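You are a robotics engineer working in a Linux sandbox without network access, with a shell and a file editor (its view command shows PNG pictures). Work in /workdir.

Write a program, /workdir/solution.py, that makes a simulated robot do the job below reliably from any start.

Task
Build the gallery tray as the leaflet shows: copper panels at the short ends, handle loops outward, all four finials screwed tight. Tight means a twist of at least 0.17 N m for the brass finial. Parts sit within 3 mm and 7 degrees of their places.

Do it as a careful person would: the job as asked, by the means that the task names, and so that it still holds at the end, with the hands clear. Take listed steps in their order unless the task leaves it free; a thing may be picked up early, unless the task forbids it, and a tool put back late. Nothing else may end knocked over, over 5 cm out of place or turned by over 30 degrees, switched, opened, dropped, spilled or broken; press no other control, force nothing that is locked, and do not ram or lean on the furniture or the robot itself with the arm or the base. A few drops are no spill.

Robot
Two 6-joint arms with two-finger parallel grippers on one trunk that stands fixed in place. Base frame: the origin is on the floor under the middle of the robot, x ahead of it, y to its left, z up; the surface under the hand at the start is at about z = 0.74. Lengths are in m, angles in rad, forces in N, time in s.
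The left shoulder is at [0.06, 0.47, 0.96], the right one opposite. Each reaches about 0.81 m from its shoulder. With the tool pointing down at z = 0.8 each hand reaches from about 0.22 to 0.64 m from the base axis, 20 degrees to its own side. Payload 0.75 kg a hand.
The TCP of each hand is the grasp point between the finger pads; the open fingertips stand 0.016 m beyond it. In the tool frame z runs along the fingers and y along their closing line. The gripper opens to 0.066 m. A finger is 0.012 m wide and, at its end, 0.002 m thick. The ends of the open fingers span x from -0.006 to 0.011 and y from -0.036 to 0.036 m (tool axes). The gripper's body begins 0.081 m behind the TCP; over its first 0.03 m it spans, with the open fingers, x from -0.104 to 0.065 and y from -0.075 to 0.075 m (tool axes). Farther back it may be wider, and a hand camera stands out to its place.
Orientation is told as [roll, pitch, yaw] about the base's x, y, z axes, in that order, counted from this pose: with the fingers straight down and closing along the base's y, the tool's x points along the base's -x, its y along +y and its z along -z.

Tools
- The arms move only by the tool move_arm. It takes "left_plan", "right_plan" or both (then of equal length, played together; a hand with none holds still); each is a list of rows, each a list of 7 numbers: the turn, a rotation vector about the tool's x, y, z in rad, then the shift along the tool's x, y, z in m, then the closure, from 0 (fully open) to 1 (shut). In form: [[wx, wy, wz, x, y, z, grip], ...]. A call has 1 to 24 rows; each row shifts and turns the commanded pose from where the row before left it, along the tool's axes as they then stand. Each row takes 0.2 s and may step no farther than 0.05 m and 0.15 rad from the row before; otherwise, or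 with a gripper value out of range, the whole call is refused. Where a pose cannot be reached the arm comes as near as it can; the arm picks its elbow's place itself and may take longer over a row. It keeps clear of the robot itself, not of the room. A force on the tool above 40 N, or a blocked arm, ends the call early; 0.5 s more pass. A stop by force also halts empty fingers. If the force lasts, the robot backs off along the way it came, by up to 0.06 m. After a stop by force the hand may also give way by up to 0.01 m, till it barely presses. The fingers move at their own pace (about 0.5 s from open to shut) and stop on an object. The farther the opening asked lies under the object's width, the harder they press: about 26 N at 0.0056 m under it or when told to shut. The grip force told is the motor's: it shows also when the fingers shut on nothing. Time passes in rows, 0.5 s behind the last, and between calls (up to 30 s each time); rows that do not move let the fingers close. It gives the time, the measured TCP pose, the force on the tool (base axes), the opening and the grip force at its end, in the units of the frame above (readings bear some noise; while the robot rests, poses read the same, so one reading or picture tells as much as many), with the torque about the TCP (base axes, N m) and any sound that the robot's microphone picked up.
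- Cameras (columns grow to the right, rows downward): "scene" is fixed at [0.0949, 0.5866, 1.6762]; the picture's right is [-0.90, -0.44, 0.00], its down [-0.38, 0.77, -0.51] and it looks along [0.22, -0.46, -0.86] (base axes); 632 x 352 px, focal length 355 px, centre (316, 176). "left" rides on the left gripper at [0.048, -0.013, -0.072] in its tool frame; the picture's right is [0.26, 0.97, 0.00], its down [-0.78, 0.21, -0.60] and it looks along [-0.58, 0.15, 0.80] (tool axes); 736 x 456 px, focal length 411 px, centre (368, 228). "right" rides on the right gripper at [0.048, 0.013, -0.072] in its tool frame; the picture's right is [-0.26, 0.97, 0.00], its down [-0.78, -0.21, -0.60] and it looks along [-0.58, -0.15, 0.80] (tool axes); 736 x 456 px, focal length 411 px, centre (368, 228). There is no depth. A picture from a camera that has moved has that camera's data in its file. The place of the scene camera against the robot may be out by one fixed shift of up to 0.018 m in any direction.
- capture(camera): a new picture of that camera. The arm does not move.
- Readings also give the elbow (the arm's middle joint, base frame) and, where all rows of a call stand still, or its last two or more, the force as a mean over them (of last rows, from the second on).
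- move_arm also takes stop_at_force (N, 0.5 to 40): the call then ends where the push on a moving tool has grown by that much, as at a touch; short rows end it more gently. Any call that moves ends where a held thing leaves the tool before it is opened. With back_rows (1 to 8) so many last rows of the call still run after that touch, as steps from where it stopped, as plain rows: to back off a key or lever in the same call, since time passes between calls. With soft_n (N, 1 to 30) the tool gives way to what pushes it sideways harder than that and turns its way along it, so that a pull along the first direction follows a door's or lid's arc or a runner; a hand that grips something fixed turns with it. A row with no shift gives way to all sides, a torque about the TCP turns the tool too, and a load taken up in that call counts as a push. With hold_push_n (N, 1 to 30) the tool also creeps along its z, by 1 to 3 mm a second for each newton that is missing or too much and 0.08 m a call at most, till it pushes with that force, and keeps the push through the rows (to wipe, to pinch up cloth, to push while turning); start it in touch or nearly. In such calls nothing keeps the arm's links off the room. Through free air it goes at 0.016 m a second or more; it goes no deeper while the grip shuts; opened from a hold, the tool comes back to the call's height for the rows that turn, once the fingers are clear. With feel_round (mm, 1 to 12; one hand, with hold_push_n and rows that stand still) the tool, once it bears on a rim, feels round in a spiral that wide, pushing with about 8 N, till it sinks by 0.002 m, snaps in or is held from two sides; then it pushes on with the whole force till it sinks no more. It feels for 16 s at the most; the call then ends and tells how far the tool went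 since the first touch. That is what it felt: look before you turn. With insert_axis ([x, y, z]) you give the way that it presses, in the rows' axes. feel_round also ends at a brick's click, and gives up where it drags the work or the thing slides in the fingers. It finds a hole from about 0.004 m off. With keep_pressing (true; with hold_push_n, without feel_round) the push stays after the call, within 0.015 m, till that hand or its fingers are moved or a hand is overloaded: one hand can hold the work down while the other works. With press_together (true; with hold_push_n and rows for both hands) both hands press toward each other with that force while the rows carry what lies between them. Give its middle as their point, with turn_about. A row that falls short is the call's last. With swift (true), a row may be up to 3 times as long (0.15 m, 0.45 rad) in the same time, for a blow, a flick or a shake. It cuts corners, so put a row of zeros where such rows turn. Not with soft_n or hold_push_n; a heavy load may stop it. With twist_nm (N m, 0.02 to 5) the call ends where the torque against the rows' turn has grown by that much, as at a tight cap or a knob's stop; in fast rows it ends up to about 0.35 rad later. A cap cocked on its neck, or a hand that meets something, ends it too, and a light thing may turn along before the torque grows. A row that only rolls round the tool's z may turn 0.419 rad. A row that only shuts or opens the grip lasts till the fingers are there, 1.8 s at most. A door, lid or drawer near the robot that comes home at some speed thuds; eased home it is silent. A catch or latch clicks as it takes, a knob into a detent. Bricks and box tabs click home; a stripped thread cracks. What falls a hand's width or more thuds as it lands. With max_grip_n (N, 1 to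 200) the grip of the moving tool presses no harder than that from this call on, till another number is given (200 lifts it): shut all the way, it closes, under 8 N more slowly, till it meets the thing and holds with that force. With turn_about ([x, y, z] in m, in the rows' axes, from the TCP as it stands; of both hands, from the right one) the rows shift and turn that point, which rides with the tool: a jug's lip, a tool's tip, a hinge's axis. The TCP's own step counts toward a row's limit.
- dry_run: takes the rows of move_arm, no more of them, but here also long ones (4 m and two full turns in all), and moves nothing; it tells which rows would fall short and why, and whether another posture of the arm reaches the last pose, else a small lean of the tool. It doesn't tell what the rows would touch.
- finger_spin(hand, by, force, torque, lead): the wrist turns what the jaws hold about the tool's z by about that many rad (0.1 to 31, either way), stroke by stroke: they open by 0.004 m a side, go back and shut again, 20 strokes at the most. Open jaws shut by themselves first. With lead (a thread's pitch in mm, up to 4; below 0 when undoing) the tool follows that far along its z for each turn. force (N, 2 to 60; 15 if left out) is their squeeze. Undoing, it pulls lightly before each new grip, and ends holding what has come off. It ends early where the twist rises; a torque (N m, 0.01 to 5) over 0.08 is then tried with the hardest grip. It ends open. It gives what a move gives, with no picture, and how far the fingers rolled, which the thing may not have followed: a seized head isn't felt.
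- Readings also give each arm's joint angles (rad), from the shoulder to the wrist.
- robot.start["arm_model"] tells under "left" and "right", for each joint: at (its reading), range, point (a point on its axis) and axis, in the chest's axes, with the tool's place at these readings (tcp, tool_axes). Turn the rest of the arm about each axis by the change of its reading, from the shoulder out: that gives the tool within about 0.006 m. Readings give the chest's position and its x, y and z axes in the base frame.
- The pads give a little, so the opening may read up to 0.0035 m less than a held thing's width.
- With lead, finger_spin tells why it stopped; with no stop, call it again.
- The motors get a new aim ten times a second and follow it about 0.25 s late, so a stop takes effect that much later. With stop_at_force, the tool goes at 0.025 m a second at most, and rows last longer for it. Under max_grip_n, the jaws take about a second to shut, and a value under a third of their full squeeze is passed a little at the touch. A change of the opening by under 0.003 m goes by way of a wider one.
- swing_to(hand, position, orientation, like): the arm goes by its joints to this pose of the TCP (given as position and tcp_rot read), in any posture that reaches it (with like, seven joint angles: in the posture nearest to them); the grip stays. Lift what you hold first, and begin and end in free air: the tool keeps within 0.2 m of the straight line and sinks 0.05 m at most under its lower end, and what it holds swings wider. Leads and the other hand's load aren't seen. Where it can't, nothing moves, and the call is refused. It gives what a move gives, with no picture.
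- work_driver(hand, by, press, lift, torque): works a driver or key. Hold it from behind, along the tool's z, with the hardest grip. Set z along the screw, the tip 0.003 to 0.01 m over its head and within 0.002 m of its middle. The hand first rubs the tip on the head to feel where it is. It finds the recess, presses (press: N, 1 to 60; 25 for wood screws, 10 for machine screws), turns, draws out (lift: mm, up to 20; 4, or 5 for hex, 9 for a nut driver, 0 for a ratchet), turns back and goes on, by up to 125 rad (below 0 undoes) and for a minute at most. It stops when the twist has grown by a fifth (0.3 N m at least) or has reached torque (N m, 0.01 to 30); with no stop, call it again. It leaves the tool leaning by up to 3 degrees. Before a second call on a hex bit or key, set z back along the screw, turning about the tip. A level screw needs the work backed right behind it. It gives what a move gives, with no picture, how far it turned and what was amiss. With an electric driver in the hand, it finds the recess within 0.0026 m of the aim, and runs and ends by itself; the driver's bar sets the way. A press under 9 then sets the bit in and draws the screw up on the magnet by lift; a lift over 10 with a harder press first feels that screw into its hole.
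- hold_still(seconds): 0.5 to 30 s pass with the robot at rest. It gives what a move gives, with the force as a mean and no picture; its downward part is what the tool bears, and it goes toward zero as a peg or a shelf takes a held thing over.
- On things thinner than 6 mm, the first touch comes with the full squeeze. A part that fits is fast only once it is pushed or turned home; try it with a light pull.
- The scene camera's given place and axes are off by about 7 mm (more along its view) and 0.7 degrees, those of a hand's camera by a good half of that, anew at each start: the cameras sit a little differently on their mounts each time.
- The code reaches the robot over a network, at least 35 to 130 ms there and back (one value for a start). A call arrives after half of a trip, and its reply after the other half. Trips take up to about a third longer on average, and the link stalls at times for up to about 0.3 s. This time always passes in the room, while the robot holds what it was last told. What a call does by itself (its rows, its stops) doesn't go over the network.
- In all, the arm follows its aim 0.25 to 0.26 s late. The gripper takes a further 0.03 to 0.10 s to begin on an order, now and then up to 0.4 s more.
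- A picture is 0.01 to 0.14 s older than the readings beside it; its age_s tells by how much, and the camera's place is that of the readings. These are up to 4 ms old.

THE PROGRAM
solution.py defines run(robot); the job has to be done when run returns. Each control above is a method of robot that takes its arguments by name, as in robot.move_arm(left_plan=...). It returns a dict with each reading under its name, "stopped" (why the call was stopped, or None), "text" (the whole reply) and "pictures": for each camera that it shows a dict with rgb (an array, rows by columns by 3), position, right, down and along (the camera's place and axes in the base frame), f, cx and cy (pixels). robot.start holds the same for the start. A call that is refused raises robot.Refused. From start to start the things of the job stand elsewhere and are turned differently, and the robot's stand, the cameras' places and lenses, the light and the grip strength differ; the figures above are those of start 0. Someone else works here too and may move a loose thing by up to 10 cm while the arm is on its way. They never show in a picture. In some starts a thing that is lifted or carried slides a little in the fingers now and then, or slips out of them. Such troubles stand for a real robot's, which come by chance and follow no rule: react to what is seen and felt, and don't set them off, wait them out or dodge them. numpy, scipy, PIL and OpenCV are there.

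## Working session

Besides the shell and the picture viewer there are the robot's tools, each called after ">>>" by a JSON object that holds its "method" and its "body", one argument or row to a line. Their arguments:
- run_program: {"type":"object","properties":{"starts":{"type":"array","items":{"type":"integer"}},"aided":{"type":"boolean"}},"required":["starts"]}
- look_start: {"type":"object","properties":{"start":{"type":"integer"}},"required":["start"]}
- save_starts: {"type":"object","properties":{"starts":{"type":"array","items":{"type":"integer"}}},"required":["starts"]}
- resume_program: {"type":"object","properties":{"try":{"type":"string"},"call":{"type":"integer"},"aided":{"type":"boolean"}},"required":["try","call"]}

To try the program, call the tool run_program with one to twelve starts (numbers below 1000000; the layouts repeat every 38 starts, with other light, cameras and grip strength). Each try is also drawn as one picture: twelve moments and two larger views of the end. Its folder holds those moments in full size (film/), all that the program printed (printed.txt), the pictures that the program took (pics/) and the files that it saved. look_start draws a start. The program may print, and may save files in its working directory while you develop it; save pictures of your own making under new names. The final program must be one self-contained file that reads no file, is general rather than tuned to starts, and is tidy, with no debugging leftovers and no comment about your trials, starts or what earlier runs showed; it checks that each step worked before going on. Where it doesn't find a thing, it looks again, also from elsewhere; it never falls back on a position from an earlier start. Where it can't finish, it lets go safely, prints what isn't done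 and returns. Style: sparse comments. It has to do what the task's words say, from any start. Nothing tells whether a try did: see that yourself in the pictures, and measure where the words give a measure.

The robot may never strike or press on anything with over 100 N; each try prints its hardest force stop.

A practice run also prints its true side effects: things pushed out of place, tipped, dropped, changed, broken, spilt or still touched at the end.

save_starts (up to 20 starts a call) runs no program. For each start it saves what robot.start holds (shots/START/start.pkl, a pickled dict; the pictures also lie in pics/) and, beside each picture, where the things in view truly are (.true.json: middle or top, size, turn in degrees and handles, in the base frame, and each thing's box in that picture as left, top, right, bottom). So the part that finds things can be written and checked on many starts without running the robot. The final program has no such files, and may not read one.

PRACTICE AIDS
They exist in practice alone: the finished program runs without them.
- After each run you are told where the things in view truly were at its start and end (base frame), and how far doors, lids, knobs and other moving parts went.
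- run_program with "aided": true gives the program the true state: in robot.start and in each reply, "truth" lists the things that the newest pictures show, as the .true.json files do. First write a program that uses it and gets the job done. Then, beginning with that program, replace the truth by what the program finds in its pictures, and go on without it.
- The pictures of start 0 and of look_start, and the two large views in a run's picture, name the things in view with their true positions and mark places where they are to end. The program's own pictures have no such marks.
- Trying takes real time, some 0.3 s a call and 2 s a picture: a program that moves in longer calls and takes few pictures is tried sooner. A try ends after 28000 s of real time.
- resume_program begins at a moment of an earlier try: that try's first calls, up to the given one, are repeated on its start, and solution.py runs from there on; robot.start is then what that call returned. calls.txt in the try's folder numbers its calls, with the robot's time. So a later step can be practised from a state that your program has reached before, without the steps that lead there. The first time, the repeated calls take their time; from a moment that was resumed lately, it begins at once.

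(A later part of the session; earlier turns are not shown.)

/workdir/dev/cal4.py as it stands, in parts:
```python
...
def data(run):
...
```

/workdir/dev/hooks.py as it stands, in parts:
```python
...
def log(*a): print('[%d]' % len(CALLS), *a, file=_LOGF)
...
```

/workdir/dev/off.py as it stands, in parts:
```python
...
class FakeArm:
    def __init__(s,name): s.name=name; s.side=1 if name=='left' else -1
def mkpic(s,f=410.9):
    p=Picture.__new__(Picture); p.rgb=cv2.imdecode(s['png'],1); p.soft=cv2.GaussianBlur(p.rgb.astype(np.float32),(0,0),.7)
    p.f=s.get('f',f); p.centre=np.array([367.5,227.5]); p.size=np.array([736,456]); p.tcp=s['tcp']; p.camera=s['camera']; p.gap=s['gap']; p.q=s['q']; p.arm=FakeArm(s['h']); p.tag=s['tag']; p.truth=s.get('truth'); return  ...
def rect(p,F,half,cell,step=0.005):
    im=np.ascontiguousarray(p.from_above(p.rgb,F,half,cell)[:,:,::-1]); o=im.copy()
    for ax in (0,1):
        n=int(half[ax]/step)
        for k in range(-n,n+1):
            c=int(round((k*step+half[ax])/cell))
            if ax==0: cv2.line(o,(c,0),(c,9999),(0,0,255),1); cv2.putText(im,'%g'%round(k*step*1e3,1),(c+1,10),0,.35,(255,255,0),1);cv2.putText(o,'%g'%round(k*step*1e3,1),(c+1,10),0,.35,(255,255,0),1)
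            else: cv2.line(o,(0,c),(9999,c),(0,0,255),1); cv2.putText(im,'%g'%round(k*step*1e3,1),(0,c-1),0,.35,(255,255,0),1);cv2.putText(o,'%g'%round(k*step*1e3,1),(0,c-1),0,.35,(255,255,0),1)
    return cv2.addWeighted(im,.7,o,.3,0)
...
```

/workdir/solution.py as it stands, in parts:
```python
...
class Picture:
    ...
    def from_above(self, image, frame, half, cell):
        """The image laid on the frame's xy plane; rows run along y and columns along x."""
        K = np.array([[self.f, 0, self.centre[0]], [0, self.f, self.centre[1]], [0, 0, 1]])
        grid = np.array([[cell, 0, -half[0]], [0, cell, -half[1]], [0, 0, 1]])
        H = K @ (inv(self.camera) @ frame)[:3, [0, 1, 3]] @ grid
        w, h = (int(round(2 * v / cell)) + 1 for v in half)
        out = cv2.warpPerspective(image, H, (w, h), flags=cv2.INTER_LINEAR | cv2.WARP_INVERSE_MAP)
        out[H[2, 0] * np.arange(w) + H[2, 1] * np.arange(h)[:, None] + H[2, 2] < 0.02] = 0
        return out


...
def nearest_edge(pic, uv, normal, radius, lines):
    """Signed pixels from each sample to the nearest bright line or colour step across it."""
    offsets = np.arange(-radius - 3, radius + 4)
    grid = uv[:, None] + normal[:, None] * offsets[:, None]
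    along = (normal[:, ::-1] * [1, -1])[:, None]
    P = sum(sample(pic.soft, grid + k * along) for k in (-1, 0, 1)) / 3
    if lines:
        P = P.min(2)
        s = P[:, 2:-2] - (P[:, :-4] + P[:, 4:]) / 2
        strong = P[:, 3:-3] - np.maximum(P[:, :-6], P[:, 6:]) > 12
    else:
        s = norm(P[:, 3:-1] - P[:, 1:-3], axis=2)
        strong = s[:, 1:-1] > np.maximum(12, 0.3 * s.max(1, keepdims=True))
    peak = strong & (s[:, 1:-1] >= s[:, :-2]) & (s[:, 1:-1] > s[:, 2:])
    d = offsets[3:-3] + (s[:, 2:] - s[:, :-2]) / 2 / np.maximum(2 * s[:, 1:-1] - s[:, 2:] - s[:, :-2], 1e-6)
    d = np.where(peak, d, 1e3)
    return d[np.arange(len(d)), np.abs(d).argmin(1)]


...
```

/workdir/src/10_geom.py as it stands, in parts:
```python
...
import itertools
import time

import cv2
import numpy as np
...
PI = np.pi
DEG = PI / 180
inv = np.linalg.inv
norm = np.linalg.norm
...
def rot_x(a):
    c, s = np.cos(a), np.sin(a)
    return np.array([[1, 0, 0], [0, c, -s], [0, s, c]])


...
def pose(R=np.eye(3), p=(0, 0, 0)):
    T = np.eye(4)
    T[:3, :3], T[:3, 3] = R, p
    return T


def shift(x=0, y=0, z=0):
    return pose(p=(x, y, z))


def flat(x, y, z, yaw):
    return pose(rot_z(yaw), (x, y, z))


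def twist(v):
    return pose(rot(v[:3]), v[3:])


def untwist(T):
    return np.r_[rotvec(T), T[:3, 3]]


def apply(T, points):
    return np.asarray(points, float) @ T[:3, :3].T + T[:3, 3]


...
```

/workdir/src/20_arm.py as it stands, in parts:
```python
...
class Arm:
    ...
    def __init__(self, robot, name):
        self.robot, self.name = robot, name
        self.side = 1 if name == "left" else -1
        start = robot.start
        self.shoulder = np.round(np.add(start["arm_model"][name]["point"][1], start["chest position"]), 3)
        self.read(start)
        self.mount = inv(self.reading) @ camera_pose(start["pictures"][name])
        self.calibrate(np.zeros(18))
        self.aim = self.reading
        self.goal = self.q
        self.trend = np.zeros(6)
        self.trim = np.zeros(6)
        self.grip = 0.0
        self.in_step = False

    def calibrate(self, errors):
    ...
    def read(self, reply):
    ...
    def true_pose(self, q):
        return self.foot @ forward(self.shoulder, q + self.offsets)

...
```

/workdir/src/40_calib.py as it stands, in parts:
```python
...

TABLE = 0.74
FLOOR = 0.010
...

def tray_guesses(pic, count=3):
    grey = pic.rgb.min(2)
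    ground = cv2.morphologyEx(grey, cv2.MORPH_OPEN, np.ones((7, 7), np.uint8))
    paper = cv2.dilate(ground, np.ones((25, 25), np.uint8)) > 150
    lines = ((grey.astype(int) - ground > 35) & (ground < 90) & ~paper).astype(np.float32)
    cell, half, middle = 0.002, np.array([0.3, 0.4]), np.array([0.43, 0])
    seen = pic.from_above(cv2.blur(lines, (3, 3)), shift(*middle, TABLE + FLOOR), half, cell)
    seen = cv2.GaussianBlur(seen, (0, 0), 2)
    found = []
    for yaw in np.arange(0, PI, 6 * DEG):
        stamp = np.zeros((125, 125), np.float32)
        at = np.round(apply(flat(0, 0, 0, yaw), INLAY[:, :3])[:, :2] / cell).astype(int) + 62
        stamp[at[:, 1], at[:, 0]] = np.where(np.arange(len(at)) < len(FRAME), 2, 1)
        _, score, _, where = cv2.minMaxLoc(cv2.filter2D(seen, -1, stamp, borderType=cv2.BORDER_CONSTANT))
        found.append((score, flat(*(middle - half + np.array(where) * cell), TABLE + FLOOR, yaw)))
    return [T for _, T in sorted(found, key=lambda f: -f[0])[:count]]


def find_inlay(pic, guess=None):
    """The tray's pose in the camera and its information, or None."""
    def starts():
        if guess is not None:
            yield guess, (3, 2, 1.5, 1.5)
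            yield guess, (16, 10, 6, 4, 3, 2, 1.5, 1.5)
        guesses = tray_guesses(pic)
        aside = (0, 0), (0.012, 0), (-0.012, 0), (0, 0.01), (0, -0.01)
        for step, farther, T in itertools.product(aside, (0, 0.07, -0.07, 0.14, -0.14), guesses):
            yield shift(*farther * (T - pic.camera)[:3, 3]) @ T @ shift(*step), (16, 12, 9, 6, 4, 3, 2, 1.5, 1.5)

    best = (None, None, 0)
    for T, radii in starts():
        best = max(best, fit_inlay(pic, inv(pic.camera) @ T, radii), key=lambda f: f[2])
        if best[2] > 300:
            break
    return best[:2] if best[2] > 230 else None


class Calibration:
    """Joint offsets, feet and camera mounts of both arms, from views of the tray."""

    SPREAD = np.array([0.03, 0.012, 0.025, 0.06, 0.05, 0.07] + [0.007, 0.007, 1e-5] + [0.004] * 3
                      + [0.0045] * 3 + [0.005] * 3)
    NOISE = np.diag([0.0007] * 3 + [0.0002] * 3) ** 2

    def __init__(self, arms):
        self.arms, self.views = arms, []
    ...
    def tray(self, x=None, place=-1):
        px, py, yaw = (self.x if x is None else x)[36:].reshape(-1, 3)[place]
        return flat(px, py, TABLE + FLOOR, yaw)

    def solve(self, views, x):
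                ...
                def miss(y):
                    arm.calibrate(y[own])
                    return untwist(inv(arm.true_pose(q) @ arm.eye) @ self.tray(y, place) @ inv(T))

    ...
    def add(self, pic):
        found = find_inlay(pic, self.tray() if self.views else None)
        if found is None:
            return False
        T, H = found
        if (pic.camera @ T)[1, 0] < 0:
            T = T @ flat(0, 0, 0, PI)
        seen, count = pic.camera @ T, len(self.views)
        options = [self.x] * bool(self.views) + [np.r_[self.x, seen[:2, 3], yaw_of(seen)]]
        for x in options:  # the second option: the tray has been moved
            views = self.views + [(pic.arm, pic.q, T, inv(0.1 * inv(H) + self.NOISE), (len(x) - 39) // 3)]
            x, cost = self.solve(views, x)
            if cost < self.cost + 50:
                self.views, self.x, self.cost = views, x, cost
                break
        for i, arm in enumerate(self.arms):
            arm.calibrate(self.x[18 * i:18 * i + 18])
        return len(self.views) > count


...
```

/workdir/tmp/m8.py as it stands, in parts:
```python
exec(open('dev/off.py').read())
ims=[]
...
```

View /workdir/tmp/a.png

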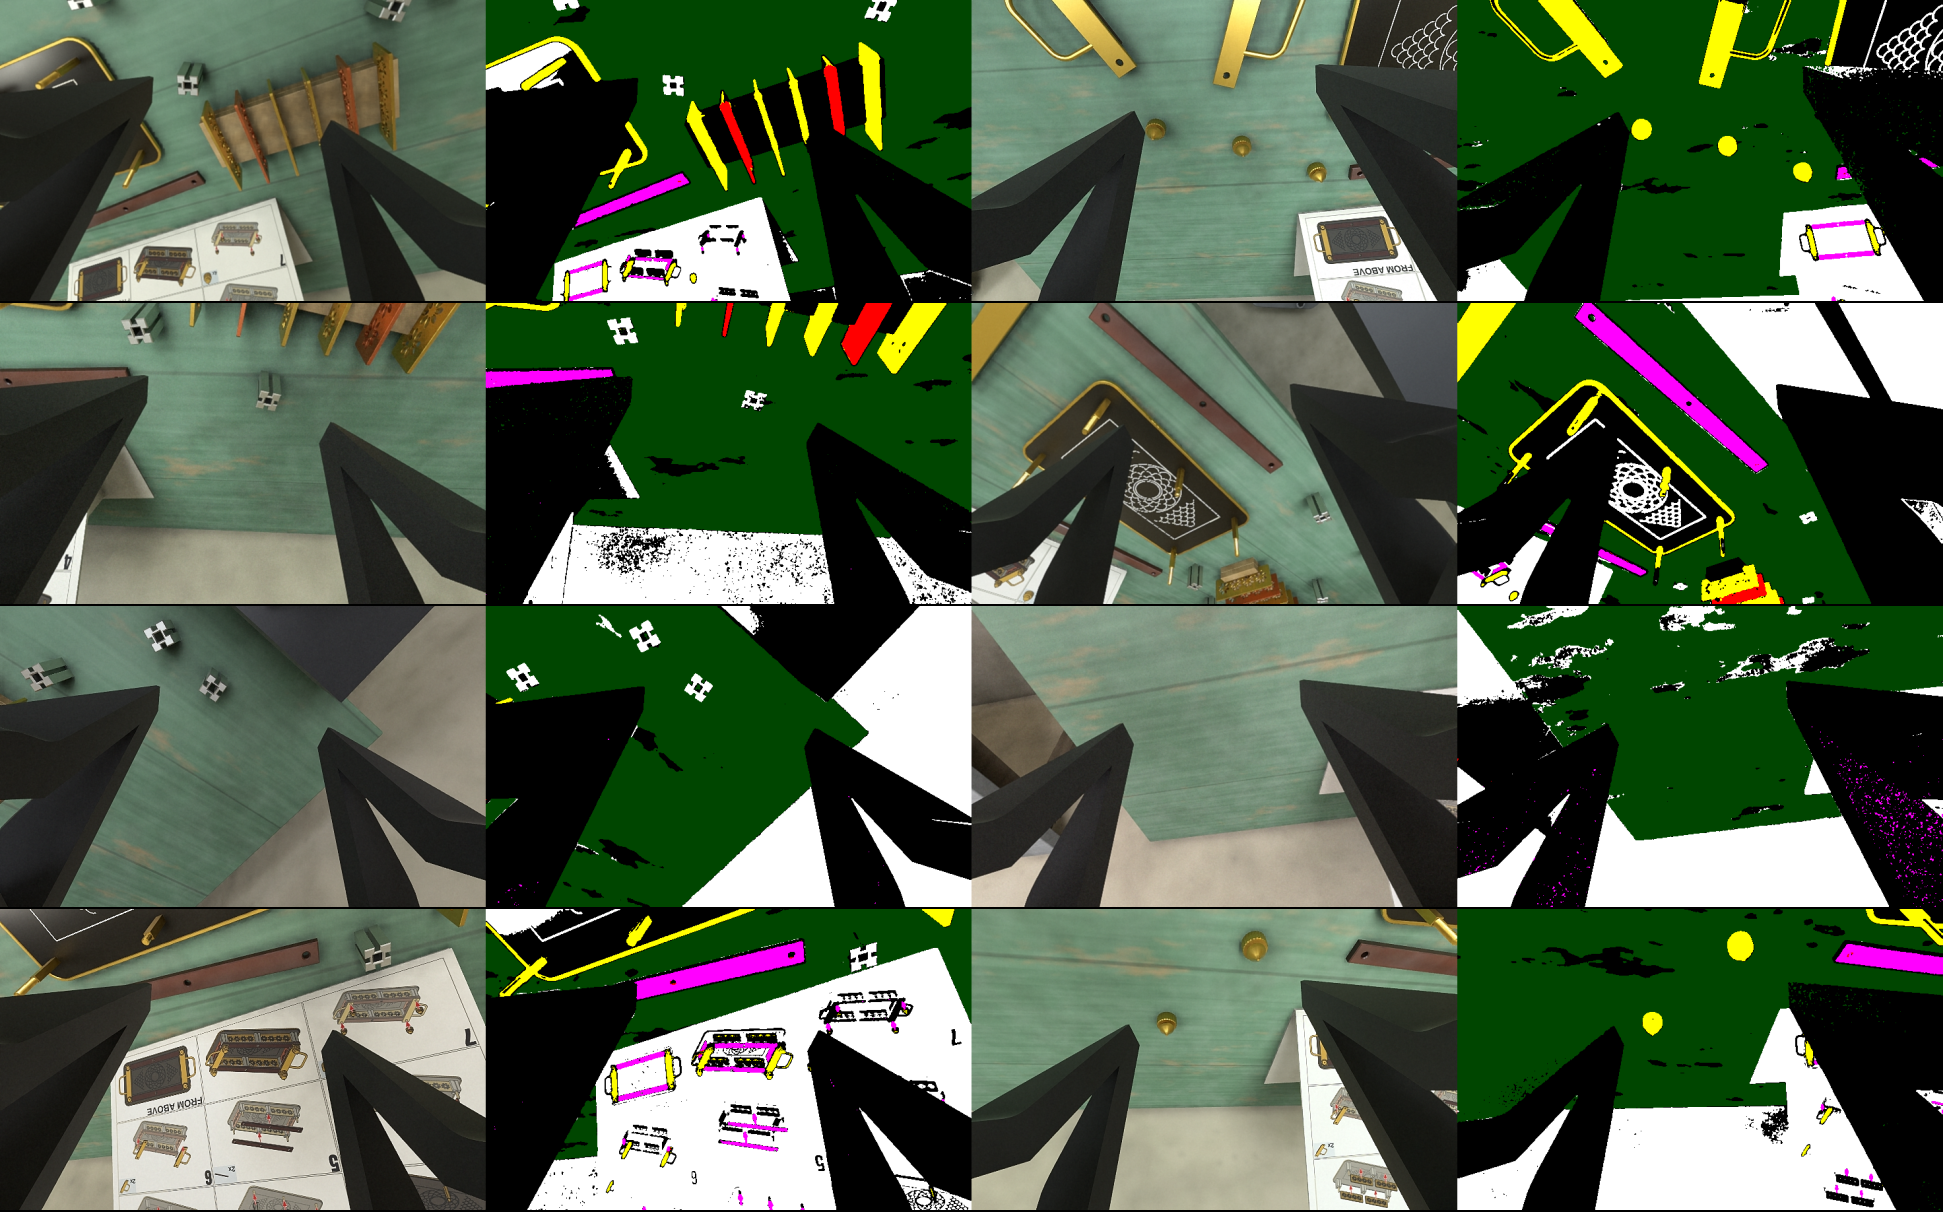

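```bash
cd /workdir; export OMP_NUM_THREADS=1; cat > src/25_shapes.py <<'E'


# ---------------------------------------------------------------- shapes
# They are drawn in mm. An edge sample is a row of: point, direction, the normals of the two faces that meet
# there, a radius if it is the outline of a round rod, and 1 if it is a painted line.

MM = 0.001
TABLE = 0.74
FLOOR = 0.010
X, Y, Z = np.eye(3)


def samples(points, along, faces, radius=0, line=0):
    out = np.zeros((len(points), 14))
    out[:, :3], out[:, 3:6], out[:, 6:9], out[:, 9:12], out[:, 12:] = points * MM, along, *faces, (radius * MM, line)
    return out


def segment(a, b, faces=(Z, Z), step=2.5, **kind):
    a, b = np.array(a, float), np.array(b, float)
    n = max(1, round(norm(b - a) / step))
    return samples(a + np.outer((np.arange(n) + 0.5) / n, b - a), (b - a) / norm(b - a), faces, **kind)


def ring(centre, r, faces=(0, 0), start=0, sweep=2 * PI, step=2.5, **kind):
    """A level circle; its faces are given by their normals' angles from the vertical."""
    n = max(4, round(sweep * r / step))
    a = start + sweep * (np.arange(n) + 0.5) / n
    out = np.c_[np.cos(a), np.sin(a), 0 * a]
    normals = [out * np.sin(f * DEG) + Z * np.cos(f * DEG) for f in faces]
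    return samples(np.add(centre, r * out), np.cross(Z, out), normals, **kind)


def rod(a, b, radius):
    return np.vstack([segment(a, b, (Z, -Z), radius=s * radius) for s in (1, -1)])


def moved(T, edges):
    turned = (edges[:, 3:12].reshape(-1, 3) @ T[:3, :3].T).reshape(-1, 9)
    return np.c_[apply(T, edges[:, :3]), turned, edges[:, 12:]]


def around(count, *edges):
    return np.vstack([moved(flat(0, 0, 0, 2 * PI * k / count), np.vstack(edges)) for k in range(count)])


def upside_down(height):
    return pose(rot_x(PI), (0, 0, height * MM))


def both_ways_up(height, *edges):
    return np.vstack([*edges, moved(upside_down(height), np.vstack(edges))])


def slab(a, b, low, high, step=2.5):
    top = around(2, segment((1 - a, b, high), (a - 1, b, high), (Z, Y), step),
                 segment((a, 1 - b, high), (a, b - 1, high), (Z, X), step / 2))
    upright = [segment((a, s * b, low + 1), (a, s * b, high - 1), (X, s * Y), step) for s in (1, -1)]
    return np.vstack([both_ways_up(low + high, top), around(2, *upright)])


def box(a, b, low, high, x=0, y=0):
    """A box is a pose and its half sizes."""
    return shift(x * MM, y * MM, (low + high) / 2 * MM), np.array([a, b, (high - low) / 2]) * MM


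def grid(xs, ys, zs):
    return np.array(list(itertools.product(xs, ys, zs))) * MM


class Shape:
    """Edges to fit, points that show its colour, boxes that it fills, and the poses in which it looks the same."""

    def __init__(self, name, colour, edges, marks, boxes, turns=2, height=None):
        self.name, self.colour, self.edges, self.marks, self.boxes = name, colour, edges, marks, boxes
        self.alike = [flat(0, 0, 0, 2 * PI * k / turns) for k in range(turns)]
        if height:
            self.alike += [S @ upside_down(height) for S in self.alike]
        corners = grid(*[(-1000, 1000)] * 3)
        self.corners = np.vstack([apply(T, corners * half) for T, half in boxes])
        self.middle = (self.corners.max(0) + self.corners.min(0)) / 2
        self.half = self.corners.max(0) - self.middle

    def solid(self, T):
        return [(T @ B, half) for B, half in self.boxes]


def post_shape():
    end = [segment((4.4, -3.5, 40), (4.4, 3.5, 40), step=1.5), segment((5.4, -2, 40), (5.4, 2, 40), step=2)]
    sides = [segment((10, 10, 2), (10, 10, 38), (X, Y), 4)]
    for s in (1, -1):
        end += [segment((9.4, s * 3, 40), (9.4, s * 9, 40), (Z, X), 1.5),
                segment((6, s * 2.7, 40), (9, s * 2.7, 40), step=1.5)]
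        sides.append(segment((10, s * 2.1, 2), (10, s * 2.1, 38), (X, X), 5))
    edges = around(4, both_ways_up(40, *end), *sides)
    return Shape("post", "steel", edges, grid((-7, -4.8, 4.8, 7), (-6.5, 6.5), [40]), [box(10, 10, 0, 40)], 4, 40)


def panel_shape(metal):
    a = np.arange(8) * PI / 4
    along = np.c_[-3.9 * np.sin(a), 2.1 * np.cos(a), 0 * a]
    petal = samples(np.c_[7.9 + 3.9 * np.cos(a), 2.1 * np.sin(a), 0 * a], along / norm(along, axis=1)[:, None], (Z, Z))
    flower = around(8, moved(flat(0, 0, 0, PI / 8), petal))
    face = [moved(pose(rot_x(PI / 2), np.array([x, -1.5, 19.5]) * MM), flower) for x in (-37.5, -12.5, 12.5, 37.5)]
    marks = np.vstack([grid(range(-52, 53, 13), [0], [36]), grid((-52, 52), [0], (4, 14, 25))])
    shape = Shape(metal + " panel", metal, slab(56, 1.5, 0, 39), marks, [box(56, 1.5, 0, 39)], 2, 39)
    shape.flowers = around(2, *face)
    return shape


def rail_shape():
    holes = [ring((x, 0, z), r, step=2) for x in (-125, 0, 125) for r, z in ((4.5, 9), (3.5, 8))]
    return Shape("rail", "wood", np.vstack([slab(137, 11, 0, 8.4, 6), both_ways_up(9, *holes)]),
                 grid(np.linspace(-133, 133, 12), (-7, 7), [9]), [box(137, 11, 0, 9)], 2, 9)


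def handle_shape():
    loop = [rod((s * 35, 15, 12), (s * 35, 34, 17), 2.5) for s in (1, -1)] + [rod((-20, 48, 20.5), (20, 48, 20.5), 2.5)]
    holes = [ring((x, 0, 12), 3.7, step=1.5) for x in (-62.5, 62.5)]
    marks = np.vstack([grid(np.linspace(-70, 70, 7), (-8, 8), [12]), grid((-35, 35), (20, 26, 32), [15]),
                       grid((-15, 0, 15), [48], [20.5])])
    boxes = [box(74.5, 12, 9, 12), box(50, 10, 0, 9), box(33, 2.5, 18, 23, y=48)]
    boxes += [box(2.5, 16, 11, 21, x, 28) for x in (-35, 35)]
    return Shape("handle", "brass", np.vstack([slab(74.5, 12, 9, 12, 4), *loop, *holes]), marks, boxes, 1)


def finial_shape():
    edges = np.vstack([ring((0, 0, 0.4), 11.8, (90, 180), step=1.5), ring((0, 0, 11.6), 11.7, (0, 90), step=1.5),
                       ring((0, 0, 16), 5.5, (0, 0), radius=3.7), ring((0, 0, 28), 1.2, step=1),
                       rod((0, 0, 1), (0, 0, 11), 11.9)])
    marks = np.vstack([ring((0, 0, z), 9.5, step=8)[:, :3] for z in (2, 11)] + [[0, 0, 24 * MM]])
    return Shape("finial", "brass", edges, marks, [box(11, 11, 0, 12), box(7, 7, 12, 20), box(2, 2, 20, 28)], 24)


def tray_shape():
    line = {"line": 1, "step": 3}
    frame = around(2, segment((-108, 47, 0), (108, 47, 0), **line), segment((108, -47, 0), (108, 47, 0), **line))
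    scales = [ring((53 + 8 * k, (j - (5 - k) / 2) * 13, 0), 6.4, start=-1.15, sweep=2.3, line=1, step=4)
              for k in range(6) for j in range(6 - k)]
    rim = around(2, segment((-127, 82.5, 0), (127, 82.5, 0)), segment((145, -64, 0), (145, 64, 0)),
                 ring((127, 64.5, 0), 18, sweep=PI / 2), ring((-127, 64.5, 0), 18, start=PI / 2, sweep=PI / 2))
    studs, boxes = [], [box(147, 84.5, -10, 0)]
    for x, y in STUDS:
        top = 65 if x else 47.5
        stud = np.vstack([around(4, segment((3, 3, 1), (3, 3, 37), (X, Y))), rod((0, 0, 40), (0, 0, top - 2), 2.5)])
        studs.append(moved(shift(x * MM, y * MM), stud))
        boxes.append(box(2.8, 2.8, 0, top, x, y))
    inlay = np.vstack([frame, around(2, *scales)] + [ring((0, 0, 0), r, **line) for r in (47, 20, 16.9)])
    shape = Shape("tray", None, np.vstack([inlay, rim, *studs]), None, boxes)
    shape.inlay, shape.border = inlay, np.vstack([frame, rim[::2]])
    return shape


STUDS = [(x, y) for x in (-125, 0, 125) for y in (-62.5, 62.5)]
TRAY, POST, RAIL, HANDLE, FINIAL = tray_shape(), post_shape(), rail_shape(), handle_shape(), finial_shape()
BRASS, COPPER = panel_shape("brass"), panel_shape("copper")

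# Two convex pieces of a finger; y counts outward from its pad.
FINGER = [np.array(piece) * MM for piece in (
    [(8.5, 0, 16.5), (8.5, 2, 16.5), (-2, 0, 16.5), (-2, 2, 16.5), (15, 3, -27), (15, 20, -27), (-32, 5, -42),
     (-32, 24, -42), (5, 4, -55), (5, 26, -55), (-25, 4, -58)],
    [(x, y, z) for x, z, inner, outer in ((15, -27, 3, 20), (20.5, -35, 4.5, 24), (23.5, -43, 5, 27), (23, -51, 5.5, 27),
                                          (19, -57, 5.5, 27), (8, -75, 6, 27), (-10, -75, 6, 27))
     for y in (inner, outer)])]
E
cat > src/30_vision.py <<'E'


# ---------------------------------------------------------------- pictures

RANDOM = np.random.default_rng(0)


def camera_pose(data):
    U, _, V = np.linalg.svd(np.c_[data["right"], data["down"], data["along"]])
    return pose(U @ V, data["position"])


def in_boxes(points, boxes):
    """The points in the frame of each box, and the boxes' half sizes."""
    poses, halves = (np.array(column) for column in zip(*boxes))
    return (points - poses[:, None, :3, 3]) @ poses[:, :3, :3], halves[:, None]


class Picture:
    def __init__(self, data, arm):
        self.arm, self.q, self.gap, self.tcp = arm, arm.q, arm.gap, arm.tcp
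        self.camera = self.tcp @ arm.eye
        self.to_camera = inv(self.camera)
        self.rgb = np.asarray(data["rgb"])
        self.soft = cv2.GaussianBlur(self.rgb.astype(np.float32), (0, 0), 0.7)
        self.f = data["f"]
        self.centre = np.array([data["cx"], data["cy"]]) - 0.5
        self.size = np.array(self.rgb.shape[1::-1])
        self.fields = {}

    def project(self, P):
        return P[..., :2] / np.maximum(P[..., 2:], 0.005) * self.f + self.centre

    def pixels(self, points):
        return self.project(apply(self.to_camera, points))

    def at(self, image, uv):
        u, v = (np.clip(uv[..., i] + 0.5, 0, self.size[i] - 1).astype(int) for i in (0, 1))
        return image[v, u]

    def rays(self, uv):
        return np.c_[(uv - self.centre) / self.f, np.ones(len(uv))] @ self.camera[:3, :3].T

    @cached_property
    def clear(self):
        """Where the fingers leave the view free."""
        mask = np.pad(np.ones(self.size[::-1] - 2, np.uint8), 1)
        for side, piece in itertools.product((1, -1), FINGER):
            uv = self.pixels(apply(self.tcp, (piece + Y * self.gap / 2) * [1, side, 1]))
            cv2.fillConvexPoly(mask, cv2.convexHull(uv.astype(np.int32)), 0)
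        return cv2.erode(mask, np.ones((7, 7), np.uint8)) > 0

    @cached_property
    def chroma(self):
        light = np.log(self.soft + 6)
        return light[..., ::2] - light[..., 1:2]

    @cached_property
    def colours(self):
        red, blue = (self.chroma[..., i] - self.arm.cast[i] for i in (0, 1))
        glare = self.soft[..., :2].min(2) > 235
        copper = (blue < -0.25) & (red + 0.3 * blue > 0.15)
        return {"steel": (np.abs(red) < 0.13) & (np.abs(blue) < 0.17) & (self.soft[..., 1] > 45),
                "wood": (red > 0.06) & (red + 1.2 * blue > 0.03) & (blue > -0.3),
                "brass": (blue < -0.4) & (red > -0.2) & ~copper | glare,
                "copper": copper}

    @cached_property
    def thin_edges(self):
        """Strength and doubled direction of each colour step, as a complex number."""
        gx, gy = (cv2.Sobel(self.soft, -1, i, 1 - i) for i in (1, 0))
        doubled = ((gx + 1j * gy) ** 2).sum(2)
        thin = cv2.Canny(gx.astype(np.int16), gy.astype(np.int16), 14, 24, L2gradient=True) > 0
        return (doubled / (np.abs(doubled) + 50 ** 2) * (thin & self.clear)).astype(np.complex64)

    def field(self, blur):
        if blur not in self.fields:
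            both = np.dstack([self.thin_edges.real, self.thin_edges.imag])
            both = cv2.GaussianBlur(both, (0, 0), blur) * blur * 2.5
            self.fields[blur] = both / np.maximum(1, np.hypot(both[..., :1], both[..., 1:])) ** 0.7
        return self.fields[blur]

    def hidden(self, points, boxes):
        if not boxes:
            return np.zeros(len(points), bool)
        local, half = in_boxes(np.vstack([points, self.camera[:3, 3]]), boxes)
        ray = local[:, -1:] - local[:, :-1] + 1e-9
        ray /= norm(ray, axis=2, keepdims=True)
        middle, span = -local[:, :-1] / ray, (half - 0.0003) / np.abs(ray)
        enter, leave = (middle - span).max(2), (middle + span).min(2)
        return ((enter > 0) & (enter < leave)).any(0)

    def from_above(self, image, frame, half, cell):
        """The image laid on the frame's xy plane; rows run along y and columns along x."""
        K = np.array([[self.f, 0, self.centre[0]], [0, self.f, self.centre[1]], [0, 0, 1]])
        cells = np.array([[cell, 0, -half[0]], [0, cell, -half[1]], [0, 0, 1]])
        H = K @ (self.to_camera @ frame)[:3, [0, 1, 3]] @ cells
        w, h = (int(round(2 * v / cell)) + 1 for v in half)
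        out = cv2.warpPerspective(image, H, (w, h), flags=cv2.INTER_LINEAR | cv2.WARP_INVERSE_MAP)
        out[H[2, 0] * np.arange(w) + H[2, 1] * np.arange(h)[:, None] + H[2, 2] < 0.02] = 0
        return out


# ---------------------------------------------------------------- fitting shapes to pictures

def facing(pic, T, edges, boxes=()):
    """The edge samples that the camera could see on a shape at T, with rods moved out to their outlines."""
    view = apply(inv(T), pic.camera[:3, 3]) - edges[:, :3]
    aside = np.cross(edges[:, 3:6], view)
    edges = np.c_[edges[:, :3] + aside / norm(aside, axis=1)[:, None] * edges[:, 12:13], edges[:, 3:]]
    edges = edges[((edges[:, 6:9] * view).sum(1) > 0) | ((edges[:, 9:12] * view).sum(1) > 0)]
    return edges[~pic.hidden(apply(T, edges[:, :3]), boxes)]


def nearest_edge(pic, uv, normal, radius, lines):
    """Signed pixels from each sample to the nearest bright line or colour step across it."""
    offsets = np.arange(-radius - 3, radius + 4)
    across = uv[:, None] + normal[:, None] * offsets[:, None]
    along = (normal[:, ::-1] * [1, -1])[:, None]
    P = sum(cv2.remap(pic.soft, (across + k * along).astype(np.float32), None, cv2.INTER_LINEAR,
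                      borderMode=cv2.BORDER_REPLICATE) for k in (-1, 0, 1)) / 3
    grey, lines = P.min(2), lines[:, None] > 0
    s = np.where(lines, grey[:, 2:-2] - (grey[:, :-4] + grey[:, 4:]) / 2, norm(P[:, 3:-1] - P[:, 1:-3], axis=2))
    strong = np.where(lines, grey[:, 3:-3] - np.maximum(grey[:, :-6], grey[:, 6:]) > 12,
                      s[:, 1:-1] > np.maximum(9, 0.25 * s.max(1, keepdims=True)))
    peak = strong & (s[:, 1:-1] >= s[:, :-2]) & (s[:, 1:-1] > s[:, 2:])
    d = offsets[3:-3] + (s[:, 2:] - s[:, :-2]) / 2 / np.maximum(2 * s[:, 1:-1] - s[:, 2:] - s[:, :-2], 1e-6)
    d = np.where(peak, d, 1e3)
    return d[np.arange(len(d)), np.abs(d).argmin(1)]


def edge_misses(pic, T, edges, radius, frame):
    """Pixel misses of the samples in view, and their rates under a twist of the shape about the frame."""
    C, F = pic.to_camera @ T, pic.to_camera @ frame
    edges = edges[pic.at(pic.clear, pic.project(apply(C, edges[:, :3])))]
    if not len(edges):
        return np.zeros(0), np.zeros((0, 6))
    P = apply(C, edges[:, :3])
    uv = pic.project(P)
    along = pic.project(P + 1e-4 * edges[:, 3:6] @ C[:3, :3].T) - uv
    normal = along[:, ::-1] * [1, -1] / (norm(along, axis=1)[:, None] + 1e-12)
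    rate = np.c_[normal, -(normal * P[:, :2]).sum(1) / P[:, 2]] * pic.f / P[:, 2:] @ F[:3, :3]
    d = nearest_edge(pic, uv, normal, int(np.ceil(radius)), edges[:, 13])
    return d, np.c_[np.cross(apply(inv(F), P), rate), rate]


class Fit:
    """Least squares fit of edges from the pose T on; the spread bounds the twist about the frame."""

    def __init__(self, pic, T, edges, frame, spread, radii=(3, 2, 1.5, 1.5), x=np.zeros(6)):
        rest = inv(frame) @ T
        for radius in radii:
            now = frame @ twist(x)
            d, J = edge_misses(pic, now @ rest, edges, radius, now)
            w = np.clip(1 - (d / radius) ** 2, 0, 1) ** 2
            self.information = J.T @ (J * w[:, None]) + np.diag(1 / spread ** 2)
            x = untwist(twist(x) @ twist(np.linalg.solve(self.information, J.T @ (w * d) - x / spread ** 2)))
        self.x, self.pose = x, frame @ twist(x) @ rest
        self.doubt = np.sqrt(np.diag(inv(self.information)))
        self.count = int((np.abs(d) < 0.8).sum())
        self.match = self.count / (len(d) + 3)
        self.seen = len(d) / max(1, len(edges))


def edge_scores(pic, poses, edges, blur):
    """How well the picture's edges bear out each of many poses."""
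    C = (pic.to_camera @ poses).astype(np.float32)
    edges = edges.astype(np.float32)
    turn = C[:, :3, :3].transpose(0, 2, 1)
    P, along = edges[:, :3] @ turn + C[:, None, :3, 3], edges[:, 3:6] @ turn
    eye = -(C[:, None, :3, 3] @ C[:, :3, :3])[:, 0]
    front = np.any([eye @ n.T > (n * edges[:, :3]).sum(1) for n in (edges[:, 6:9], edges[:, 9:12])], axis=0)
    du, dv = (along[..., i] * P[..., 2] - P[..., i] * along[..., 2] for i in (0, 1))
    uv = pic.project(P)
    found = pic.at(pic.field(blur), uv)
    agree = (found[..., 0] * (dv * dv - du * du) - 2 * found[..., 1] * du * dv) / (du * du + dv * dv + 1e-12)
    return (np.where(pic.at(pic.clear, uv), agree, 0.25) * front).sum(1) / (front.sum(1) + 1)


def colour_scores(pic, poses, shape, marks=None):
    """The share of the marks in view that show the shape's colour, for each of many poses."""
    C = pic.to_camera @ poses
    uv = pic.project((shape.marks if marks is None else marks) @ C[:, :3, :3].transpose(0, 2, 1) + C[:, None, :3, 3])
    clear = pic.at(pic.clear, uv)
    return (pic.at(pic.colours[shape.colour], uv) & clear).sum(1) / (clear.sum(1) + 0.7)


def search(pic, T, edges, frame, spread, blurs=(3, 3, 1.5, 1.5), count=300):
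    """The twist about the frame that lays the edges best, by a narrowing random search."""
    edges, best = edges[RANDOM.permutation(len(edges))[:160]], np.zeros((1, 6))
    for i, blur in enumerate(blurs):
        x = np.vstack([best, best[np.arange(count) % len(best)] + RANDOM.normal(size=(count, 6)) * spread * 0.42 ** i])
        twists = np.tile(np.eye(4), (len(x), 1, 1))
        twists[:, :3, :3], twists[:, :3, 3] = Rotation.from_rotvec(x[:, :3]).as_matrix(), x[:, 3:]
        scores = edge_scores(pic, frame @ twists @ (inv(frame) @ T), edges, blur) - 0.004 * ((x / spread) ** 2).sum(1)
        best = x[np.argsort(-scores)[:5]]
    return best[0]


def level_frame(shape, T):
    """An upright frame in the middle of a part, with x along its length."""
    axis = T[:3, np.argmax(shape.half * norm(T[:2, :3], axis=0))]
    return flat(*apply(T, shape.middle), np.arctan2(axis[1], axis[0]))


def locate(pic, shape, T, boxes, play=0.004, lengthwise=1):
    """Fits a resting part near T; None where the picture does not show it there."""
    frame, boxes = level_frame(shape, T), list(boxes)
    turn = 1e-5 if shape is FINIAL and T[2, 2] > 0.9 else min(0.4, play / shape.half.max())
    spread = np.array([1e-5, 1e-5, turn, play * lengthwise, play, 1e-6])
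    edges = facing(pic, T, shape.edges, boxes + shape.solid(T))
    if len(edges) < 15:
        return None
    T = frame @ twist(search(pic, T, edges, frame, spread)) @ inv(frame) @ T
    spread[5] = 0.0005
    fit = Fit(pic, T, facing(pic, T, shape.edges, boxes + shape.solid(T)), level_frame(shape, T), spread)
    marks = shape.marks[~pic.hidden(apply(fit.pose, shape.marks), boxes)]
    fit.colour = colour_scores(pic, fit.pose[None], shape, marks)[0]
    return fit if fit.match > 0.5 and fit.colour > 0.6 and fit.count > 20 else None


def colour_guesses(pic, shape, rest, count=12000):
    """Random poses of a resting part that put one of its marks on a pixel of its colour."""
    mask = cv2.morphologyEx((pic.colours[shape.colour] & pic.clear).astype(np.uint8), cv2.MORPH_OPEN, np.ones((2, 2)))
    _, labels, stats, _ = cv2.connectedComponentsWithStats(mask)
    v, u = np.nonzero(mask)
    area, rays = stats[labels[v, u], 4], pic.rays(np.c_[u, v])
    depth = (rest[2, 3] - pic.camera[2, 3]) / np.minimum(rays[:, 2], -1e-3)
    weight = (area > 12) * (area * (depth / pic.f) ** 2 < 8 * shape.half.max() ** 2) * (depth < 0.5) / np.sqrt(area)
    if not weight.any():
        return np.zeros((0, 4, 4))
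    rays = rays[RANDOM.choice(len(rays), count, p=weight / weight.sum())]
    poses = np.tile(np.eye(4), (count, 1, 1))
    poses[:, :3, :3] = Rotation.from_rotvec(RANDOM.uniform(0, 2 * PI, (count, 1)) * Z).as_matrix()
    poses = poses @ rest
    marks = (poses[:, :3, :3] @ RANDOM.choice(shape.marks, count)[..., None])[..., 0] + poses[:, :3, 3]
    poses[:, :3, 3] += pic.camera[:3, 3] + rays * (marks[:, 2:] - pic.camera[2, 3]) / rays[:, 2:] - marks
    return poses


def detect(pic, shape, rest, boxes, allowed):
    """All parts of a shape that rest, as in the pose rest, where allowed(middles) lets them."""
    poses = colour_guesses(pic, shape, rest, 4000 if shape.half.max() < 0.03 else 30000)
    poses = poses[allowed(poses[:, :3] @ np.r_[shape.middle, 1])]
    scores = colour_scores(pic, poses, shape)
    order = np.argsort(-scores)[:min(1500, (scores > 0.6).sum())]
    sharp = shape.edges[shape.edges[:, 12] == 0]
    scores = scores[order] + edge_scores(pic, poses[order], sharp[RANDOM.permutation(len(sharp))[:120]], 3)
    poses, found = poses[order][np.argsort(-scores)][:(scores > 0.9).sum()], []
    for _ in range(12):
        if not len(poses):
            break
        fit = locate(pic, shape, poses[0], boxes, 0.003, 1 + shape.half.max() / 0.04)
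        middles = poses[:, :3] @ np.r_[shape.middle, 1]
        keep = norm(middles - middles[0], axis=1) > 0.008
        if fit and not any(overlap(shape, fit.pose, other.pose) for other in found):
            found.append(fit)
            keep &= (np.abs(apply(inv(fit.pose), middles) - shape.middle) > 1.5 * shape.half + 0.008).any(1)
        poses = poses[keep]
    return found


def overlap(shape, A, B):
    return (np.abs(apply(inv(A) @ B, shape.middle) - shape.middle) < 1.2 * shape.half + 0.008).all()
E
python3 - <<'E'
s=open('src/10_geom.py').read()
s=s.replace("import time\n","import time\nfrom functools import cached_property\n");open('src/10_geom.py','w').write(s)
s=open('src/20_arm.py').read()
s=s.replace("        self.grip = 0.0\n","        self.grip = 0.0\n        self.cast = np.zeros(2)\n");open('src/20_arm.py','w').write(s)
s=open('src/40_calib.py').read()
a=s.index("TABLE = 0.74");b=s.index("class Calibration")
s=s[:a]+'''def tray_guesses(pic, count=3):
    grey = pic.rgb.min(2)
    ground = cv2.morphologyEx(grey, cv2.MORPH_OPEN, np.ones((7, 7), np.uint8))
    paper = cv2.dilate(ground, np.ones((25, 25), np.uint8)) > 150
    lines = ((grey.astype(int) - ground > 35) & (ground < 90) & ~paper).astype(np.float32)
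    cell, half, middle = 0.002, np.array([0.3, 0.4]), np.array([0.43, 0])
    seen = pic.from_above(cv2.blur(lines, (3, 3)), shift(*middle, TABLE + FLOOR), half, cell)
    seen = cv2.GaussianBlur(seen, (0, 0), 2)
    found = []
    for yaw in np.arange(0, PI, 6 * DEG):
        stamp = np.zeros((125, 125), np.float32)
        at = np.round(apply(flat(0, 0, 0, yaw), TRAY.inlay[:, :3])[:, :2] / cell).astype(int) + 62
        stamp[at[:, 1], at[:, 0]] = 1 + (np.abs(TRAY.inlay[:, 3:5]).max(1) > 0.9999)
        _, score, _, where = cv2.minMaxLoc(cv2.filter2D(seen, -1, stamp, borderType=cv2.BORDER_CONSTANT))
        found.append((score, flat(*(middle - half + np.array(where) * cell), TABLE + FLOOR, yaw)))
    return [T for _, T in sorted(found, key=lambda f: -f[0])[:count]]


def find_inlay(pic, guess=None):
    """A fit of the bare tray that is free in all six ways, or None."""
    def starts():
        if guess is not None:
            yield guess, (3,)
            yield guess, (16, 10, 6, 4)
        aside = (0, 0), (0.012, 0), (-0.012, 0), (0, 0.01), (0, -0.01)
        for step, farther, T in itertools.product(aside, (0, 0.07, -0.07, 0.14, -0.14), tray_guesses(pic)):
            yield shift(*farther * (T - pic.camera)[:3, 3]) @ T @ shift(*step), (16, 12, 9, 6, 4)

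    best, free = None, np.array([0.2] * 3 + [0.05] * 3)
    for T, radii in starts():
        T = Fit(pic, T, TRAY.border, T, free, radii).pose
        fit = Fit(pic, T, TRAY.inlay, T, free)
        if fit.count > (best.count if best else 230) and fit.match > 0.6:
            best = fit
            if fit.match > 0.8:
                break
    return best


'''+s[b:]
s=s.replace("        T, H = found\n        if (pic.camera @ T)[1, 0] < 0:\n            T = T @ flat(0, 0, 0, PI)\n        seen, count = pic.camera @ T, len(self.views)\n",
"        half_turn = flat(0, 0, 0, PI * (found.pose[1, 0] < 0))\n        seen, count = found.pose @ half_turn, len(self.views)\n        turn = np.kron(np.eye(2), half_turn[:3, :3])\n        weight = inv(0.1 * turn @ inv(found.information) @ turn + self.NOISE)\n")
s=s.replace("(pic.arm, pic.q, T, inv(0.1 * inv(H) + self.NOISE), (len(x) - 39) // 3)","(pic.arm, pic.q, pic.to_camera @ seen, weight, (len(x) - 39) // 3)")
s=s.replace("untwist(inv(arm.true_pose(q) @ arm.eye) @ self.tray(y, place) @ inv(T))","untwist(inv(arm.true_pose(q) @ arm.eye @ T) @ self.tray(y, place))")
open('src/40_calib.py','w').write(s)
s=open('dev/off.py').read()
a=s.index("def mkpic");b=s.index("def rect")
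s=s[:a]+'''def mkpic(s):
    a=FakeArm(s['h']);a.q=s['q'];a.gap=s['gap'];a.tcp=s['tcp'];a.eye=inv(s['tcp'])@s['camera'];a.cast=s.get('cast',np.zeros(2))
    p=Picture(dict(rgb=cv2.imdecode(s['png'],1) if 'png' in s else cv2.imread(s['file'])[:,:,::-1].copy(),f=410.9,cx=368,cy=228),a);p.tag=s['tag'];p.truth=s.get('truth');return p
'''+s[b:]
open('dev/off.py','w').write(s)
E
cat > tmp/m9.py <<'E'
exec(open('dev/off.py').read())
import collections
for st in sys.argv[1:]:
    S=pickle.load(open('runs/011_start%s/shots.pkl'%st,'rb'));W=pickle.load(open('runs/011_start%s/cal.pkl'%st,'rb'))[0];tr={}
    for s in S:
        for t in s['truth']: tr[t['name'],tuple(t['centre'])]=t
    res=collections.defaultdict(list);tt=collections.Counter();out=[]
    allowed=lambda m:(np.abs(apply(inv(W),m)[:,:2])>[.15,.09]).any(1)
    for i,s in enumerate(S):
        if s['tag']!='survey':continue
        p=mkpic(s)
        for sh in(POST,COPPER,BRASS,RAIL,HANDLE,FINIAL):
            t=time.time();F=detect(p,sh,shift(z=TABLE+.012*('panel' in sh.name)),TRAY.solid(W),allowed);tt[sh.name]+=time.time()-t
            for f in F:
                m=apply(f.pose,sh.middle);k=[k for k in tr if sh.name in k[0] and norm(m-k[1])<.015];out.append((i,sh.name,f.pose,f.match,f.seen))
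                res[k[0] if k else ('?'+sh.name,tuple(np.round(m[:2]/2,2)*2))].append('%d:%d/%d/%d%s'%(i,f.match*100,f.colour*100,f.seen*100,'(%.0f,%.0f)'%tuple((m-k[0][1])[:2]*1e3) if k else ''))
    print(st,{k:round(v,1) for k,v in tt.items()});pickle.dump(out,open('tmp/det%s.pkl'%st,'wb'))
    for k in list(tr)[1:]+[k for k in res if k not in tr]:print(' ',k[0][-9:],np.array(k[1][:2]),*res[k])
E
python3 tmp/m9.py 39 > tmp/o1 & python3 tmp/m9.py 75 > tmp/o2; wait; cat tmp/o1 tmp/o2
```

```text
39 {'post': 4.3, 'copper panel': 2.0, 'brass panel': 4.5, 'rail': 2.6, 'handle': 3.9, 'finial': 1.2}
  oved post [0.45 0.13] 20:73/91/100(0,2)
  oved post [0.69 0.24] 22:56/63/75(-2,3)
  oved post [0.3  0.33] 18:81/91/100(1,3)
  oved post [0.45 0.32] 18:55/91/100(1,3) 19:79/91/100(1,3) 20:73/85/57(1,3)
  oved post [0.45 0.37] 18:75/91/100(2,4) 19:71/91/100(1,3)
  oved post [0.35 0.08] 17:76/91/100(0,2) 20:84/85/20(0,2) 24:59/91/100(0,2)
  ass panel [0.54 0.31] 18:68/89/100(1,3) 19:76/95/96(1,2) 20:75/95/100(1,3) 22:87/89/29(-0,2) 23:83/90/37(-0,3)
  ass panel [0.54 0.24] 18:79/95/100(1,3) 19:55/63/25(-3,-12) 20:74/91/64(1,2) 22:71/90/37(-2,2) 23:87/89/32(-0,2)
  ass panel [0.54 0.2 ] 18:89/93/70(-0,2) 20:69/95/100(-0,3) 22:81/90/42(-1,2) 23:85/89/29(-0,2)
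  ass panel [0.54 0.13] 17:71/65/74(6,-1) 20:63/95/100(-2,3) 22:82/92/54(-0,2)
  per panel [0.54 0.27] 18:60/82/100(1,3) 22:76/74/33(-1,2) 23:52/64/36(1,6)
  per panel [0.54 0.17] 17:80/74/17(0,-13) 18:60/89/37(1,8) 20:74/63/100(1,2)
  oden rail [ 0.29 -0.08] 16:80/97/90(1,2) 17:78/90/33(-0,2) 24:82/97/100(1,2)
  oden rail [ 0.6  -0.07] 20:68/63/66(-1,2) 21:64/80/97(-1,2) 29:78/95/63(-0,1) 30:64/89/31(3,2)
  op handle [ 0.41 -0.33] 16:75/97/100(0,1) 25:60/63/100(1,3) 28:74/74/54(1,3)
  op handle [ 0.4  -0.52] 25:66/91/43(0,2) 26:61/84/48(-0,3)
  ?handle [0.56 0.16] 17:62/81/14
  per panel [0.56 0.12] 18:61/70/30 18:58/70/23
  per panel [0.54 0.14] 18:52/70/23 18:51/70/21
  ?handle [0.52 0.16] 18:52/80/38
  per panel [0.58 0.22] 19:68/63/26
  per panel [0.56 0.24] 19:65/85/19
  per panel [0.54 0.24] 19:54/85/21
  per panel [0.5  0.16] 22:63/89/34
  ?handle [ 0.4  -0.36] 24:73/77/43
  ?post [ 0.22 -0.56] 25:51/85/43
  ?finial [ 0.54 -0.46] 25:81/95/100 27:87/95/100 28:85/95/98 30:89/81/25
  ?finial [ 0.56 -0.36] 25:78/95/100 28:89/95/100 30:62/95/90
  ?finial [ 0.62 -0.24] 25:82/89/100 28:83/95/100 29:87/95/100 30:81/95/96
  ?finial [ 0.46 -0.48] 25:53/63/39
  ?finial [ 0.6  -0.54] 27:78/94/71 30:86/95/100 31:82/95/100
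  ?finial [ 0.42 -0.52] 27:63/63/30
  ass panel [ 0.84 -0.22] 28:52/70/95
  ass panel [ 0.4 -0.5] 28:55/92/59
  ?handle [ 0.78 -0.18] 30:64/89/45
75 {'post': 4.3, 'copper panel': 1.5, 'brass panel': 4.1, 'rail': 2.8, 'handle': 3.9, 'finial': 1.1}
  oved post [0.44 0.37] 17:70/91/100(5,-2) 20:70/91/100(5,-1)
  oved post [0.7  0.36] 20:76/91/100(5,-3) 23:57/74/90(5,-3)
  oved post [0.57 0.54] 18:69/80/100(5,-2) 19:68/91/100(5,-2) 23:53/91/98(6,-2)
  oved post [0.35 0.32] 17:73/91/100(3,-0) 24:63/91/100(4,-1)
  oved post [0.43 0.53] 17:72/80/100(6,-1) 18:70/91/100(5,-1) 19:72/91/87(6,-0) 20:57/85/67(6,-1)
  oved post [0.62 0.23] 16:53/85/77(4,10) 22:76/91/100(4,-2)
  ass panel [0.55 0.46] 19:73/70/31(5,-6) 20:66/90/56(6,-2) 22:82/90/46(5,-2) 23:89/87/25(5,-1)
  ass panel [0.55 0.39] 17:77/95/100(6,-2) 17:51/74/42(6,12) 19:70/82/67(5,-1) 20:66/95/100(5,-2) 22:72/90/39(4,-2)
  ass panel [0.55 0.35] 17:81/95/100(3,-2) 20:78/95/100(4,-2) 22:73/90/36(2,-1)
  ass panel [0.55 0.28] 17:74/82/100(5,-2) 20:85/95/100(5,-2) 22:88/89/35(4,-2) 22:55/89/33(5,13) 24:54/95/93(3,-1)
  per panel [0.55 0.42] 20:62/91/62(6,-2) 22:81/90/41(5,-2)
  per panel [0.55 0.32] 17:82/82/100(6,-2) 20:74/82/100(4,-2) 22:86/74/37(2,-1)
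  oden rail [0.35 0.09] 16:84/97/100(3,-1) 17:79/85/24(3,-1) 24:76/97/100(3,-1)
  oden rail [0.61 0.05] 17:82/62/75(2,-3) 20:62/74/15(-12,-1) 21:78/95/73(3,-2) 22:81/91/36(3,-2) 24:61/64/53(-2,-2) 28:81/89/31(2,-2) 29:71/96/71(2,-3) 30:71/94/45(2,-3)
  op handle [ 0.41 -0.23] 16:58/67/100(0,-2) 25:56/96/93(2,-1) 27:90/74/22(1,0) 28:66/93/40(0,-1)
  ass panel [0.56 0.42] 17:60/63/26
  ass panel [0.54 0.42] 17:70/85/24
  ?handle [0.54 0.4 ] 17:51/65/57
  ass panel [0.54 0.36] 19:70/84/63
  ass panel [0.56 0.44] 19:62/70/35
  ass panel [0.46 0.22] 20:60/70/42
  ?rail [0.62 0.04] 20:65/74/14
  ?handle [0.74 0.  ] 20:63/74/21
  ass panel [0.56 0.24] 21:70/81/17
  ?handle [ 0.7  -0.12] 21:69/63/27
  ass panel [ 0.4  -0.22] 25:51/95/100
  ?handle [ 0.48 -0.44] 25:76/96/80 26:52/71/100 27:63/82/70 28:77/84/45
  ?finial [ 0.52 -0.18] 25:82/95/100 28:89/95/100
  ?finial [ 0.6 -0.2] 25:80/95/100 28:86/95/100 30:87/95/100
  ?finial [ 0.72 -0.28] 26:80/76/100 28:85/95/100 30:79/95/100
  ass panel [ 0.46 -0.4 ] 28:51/91/55
  ?rail [0.58 0.04] 28:51/70/33
  ?finial [ 0.56 -0.28] 28:88/95/100
  ?handle [ 0.76 -0.04] 30:54/82/49
```

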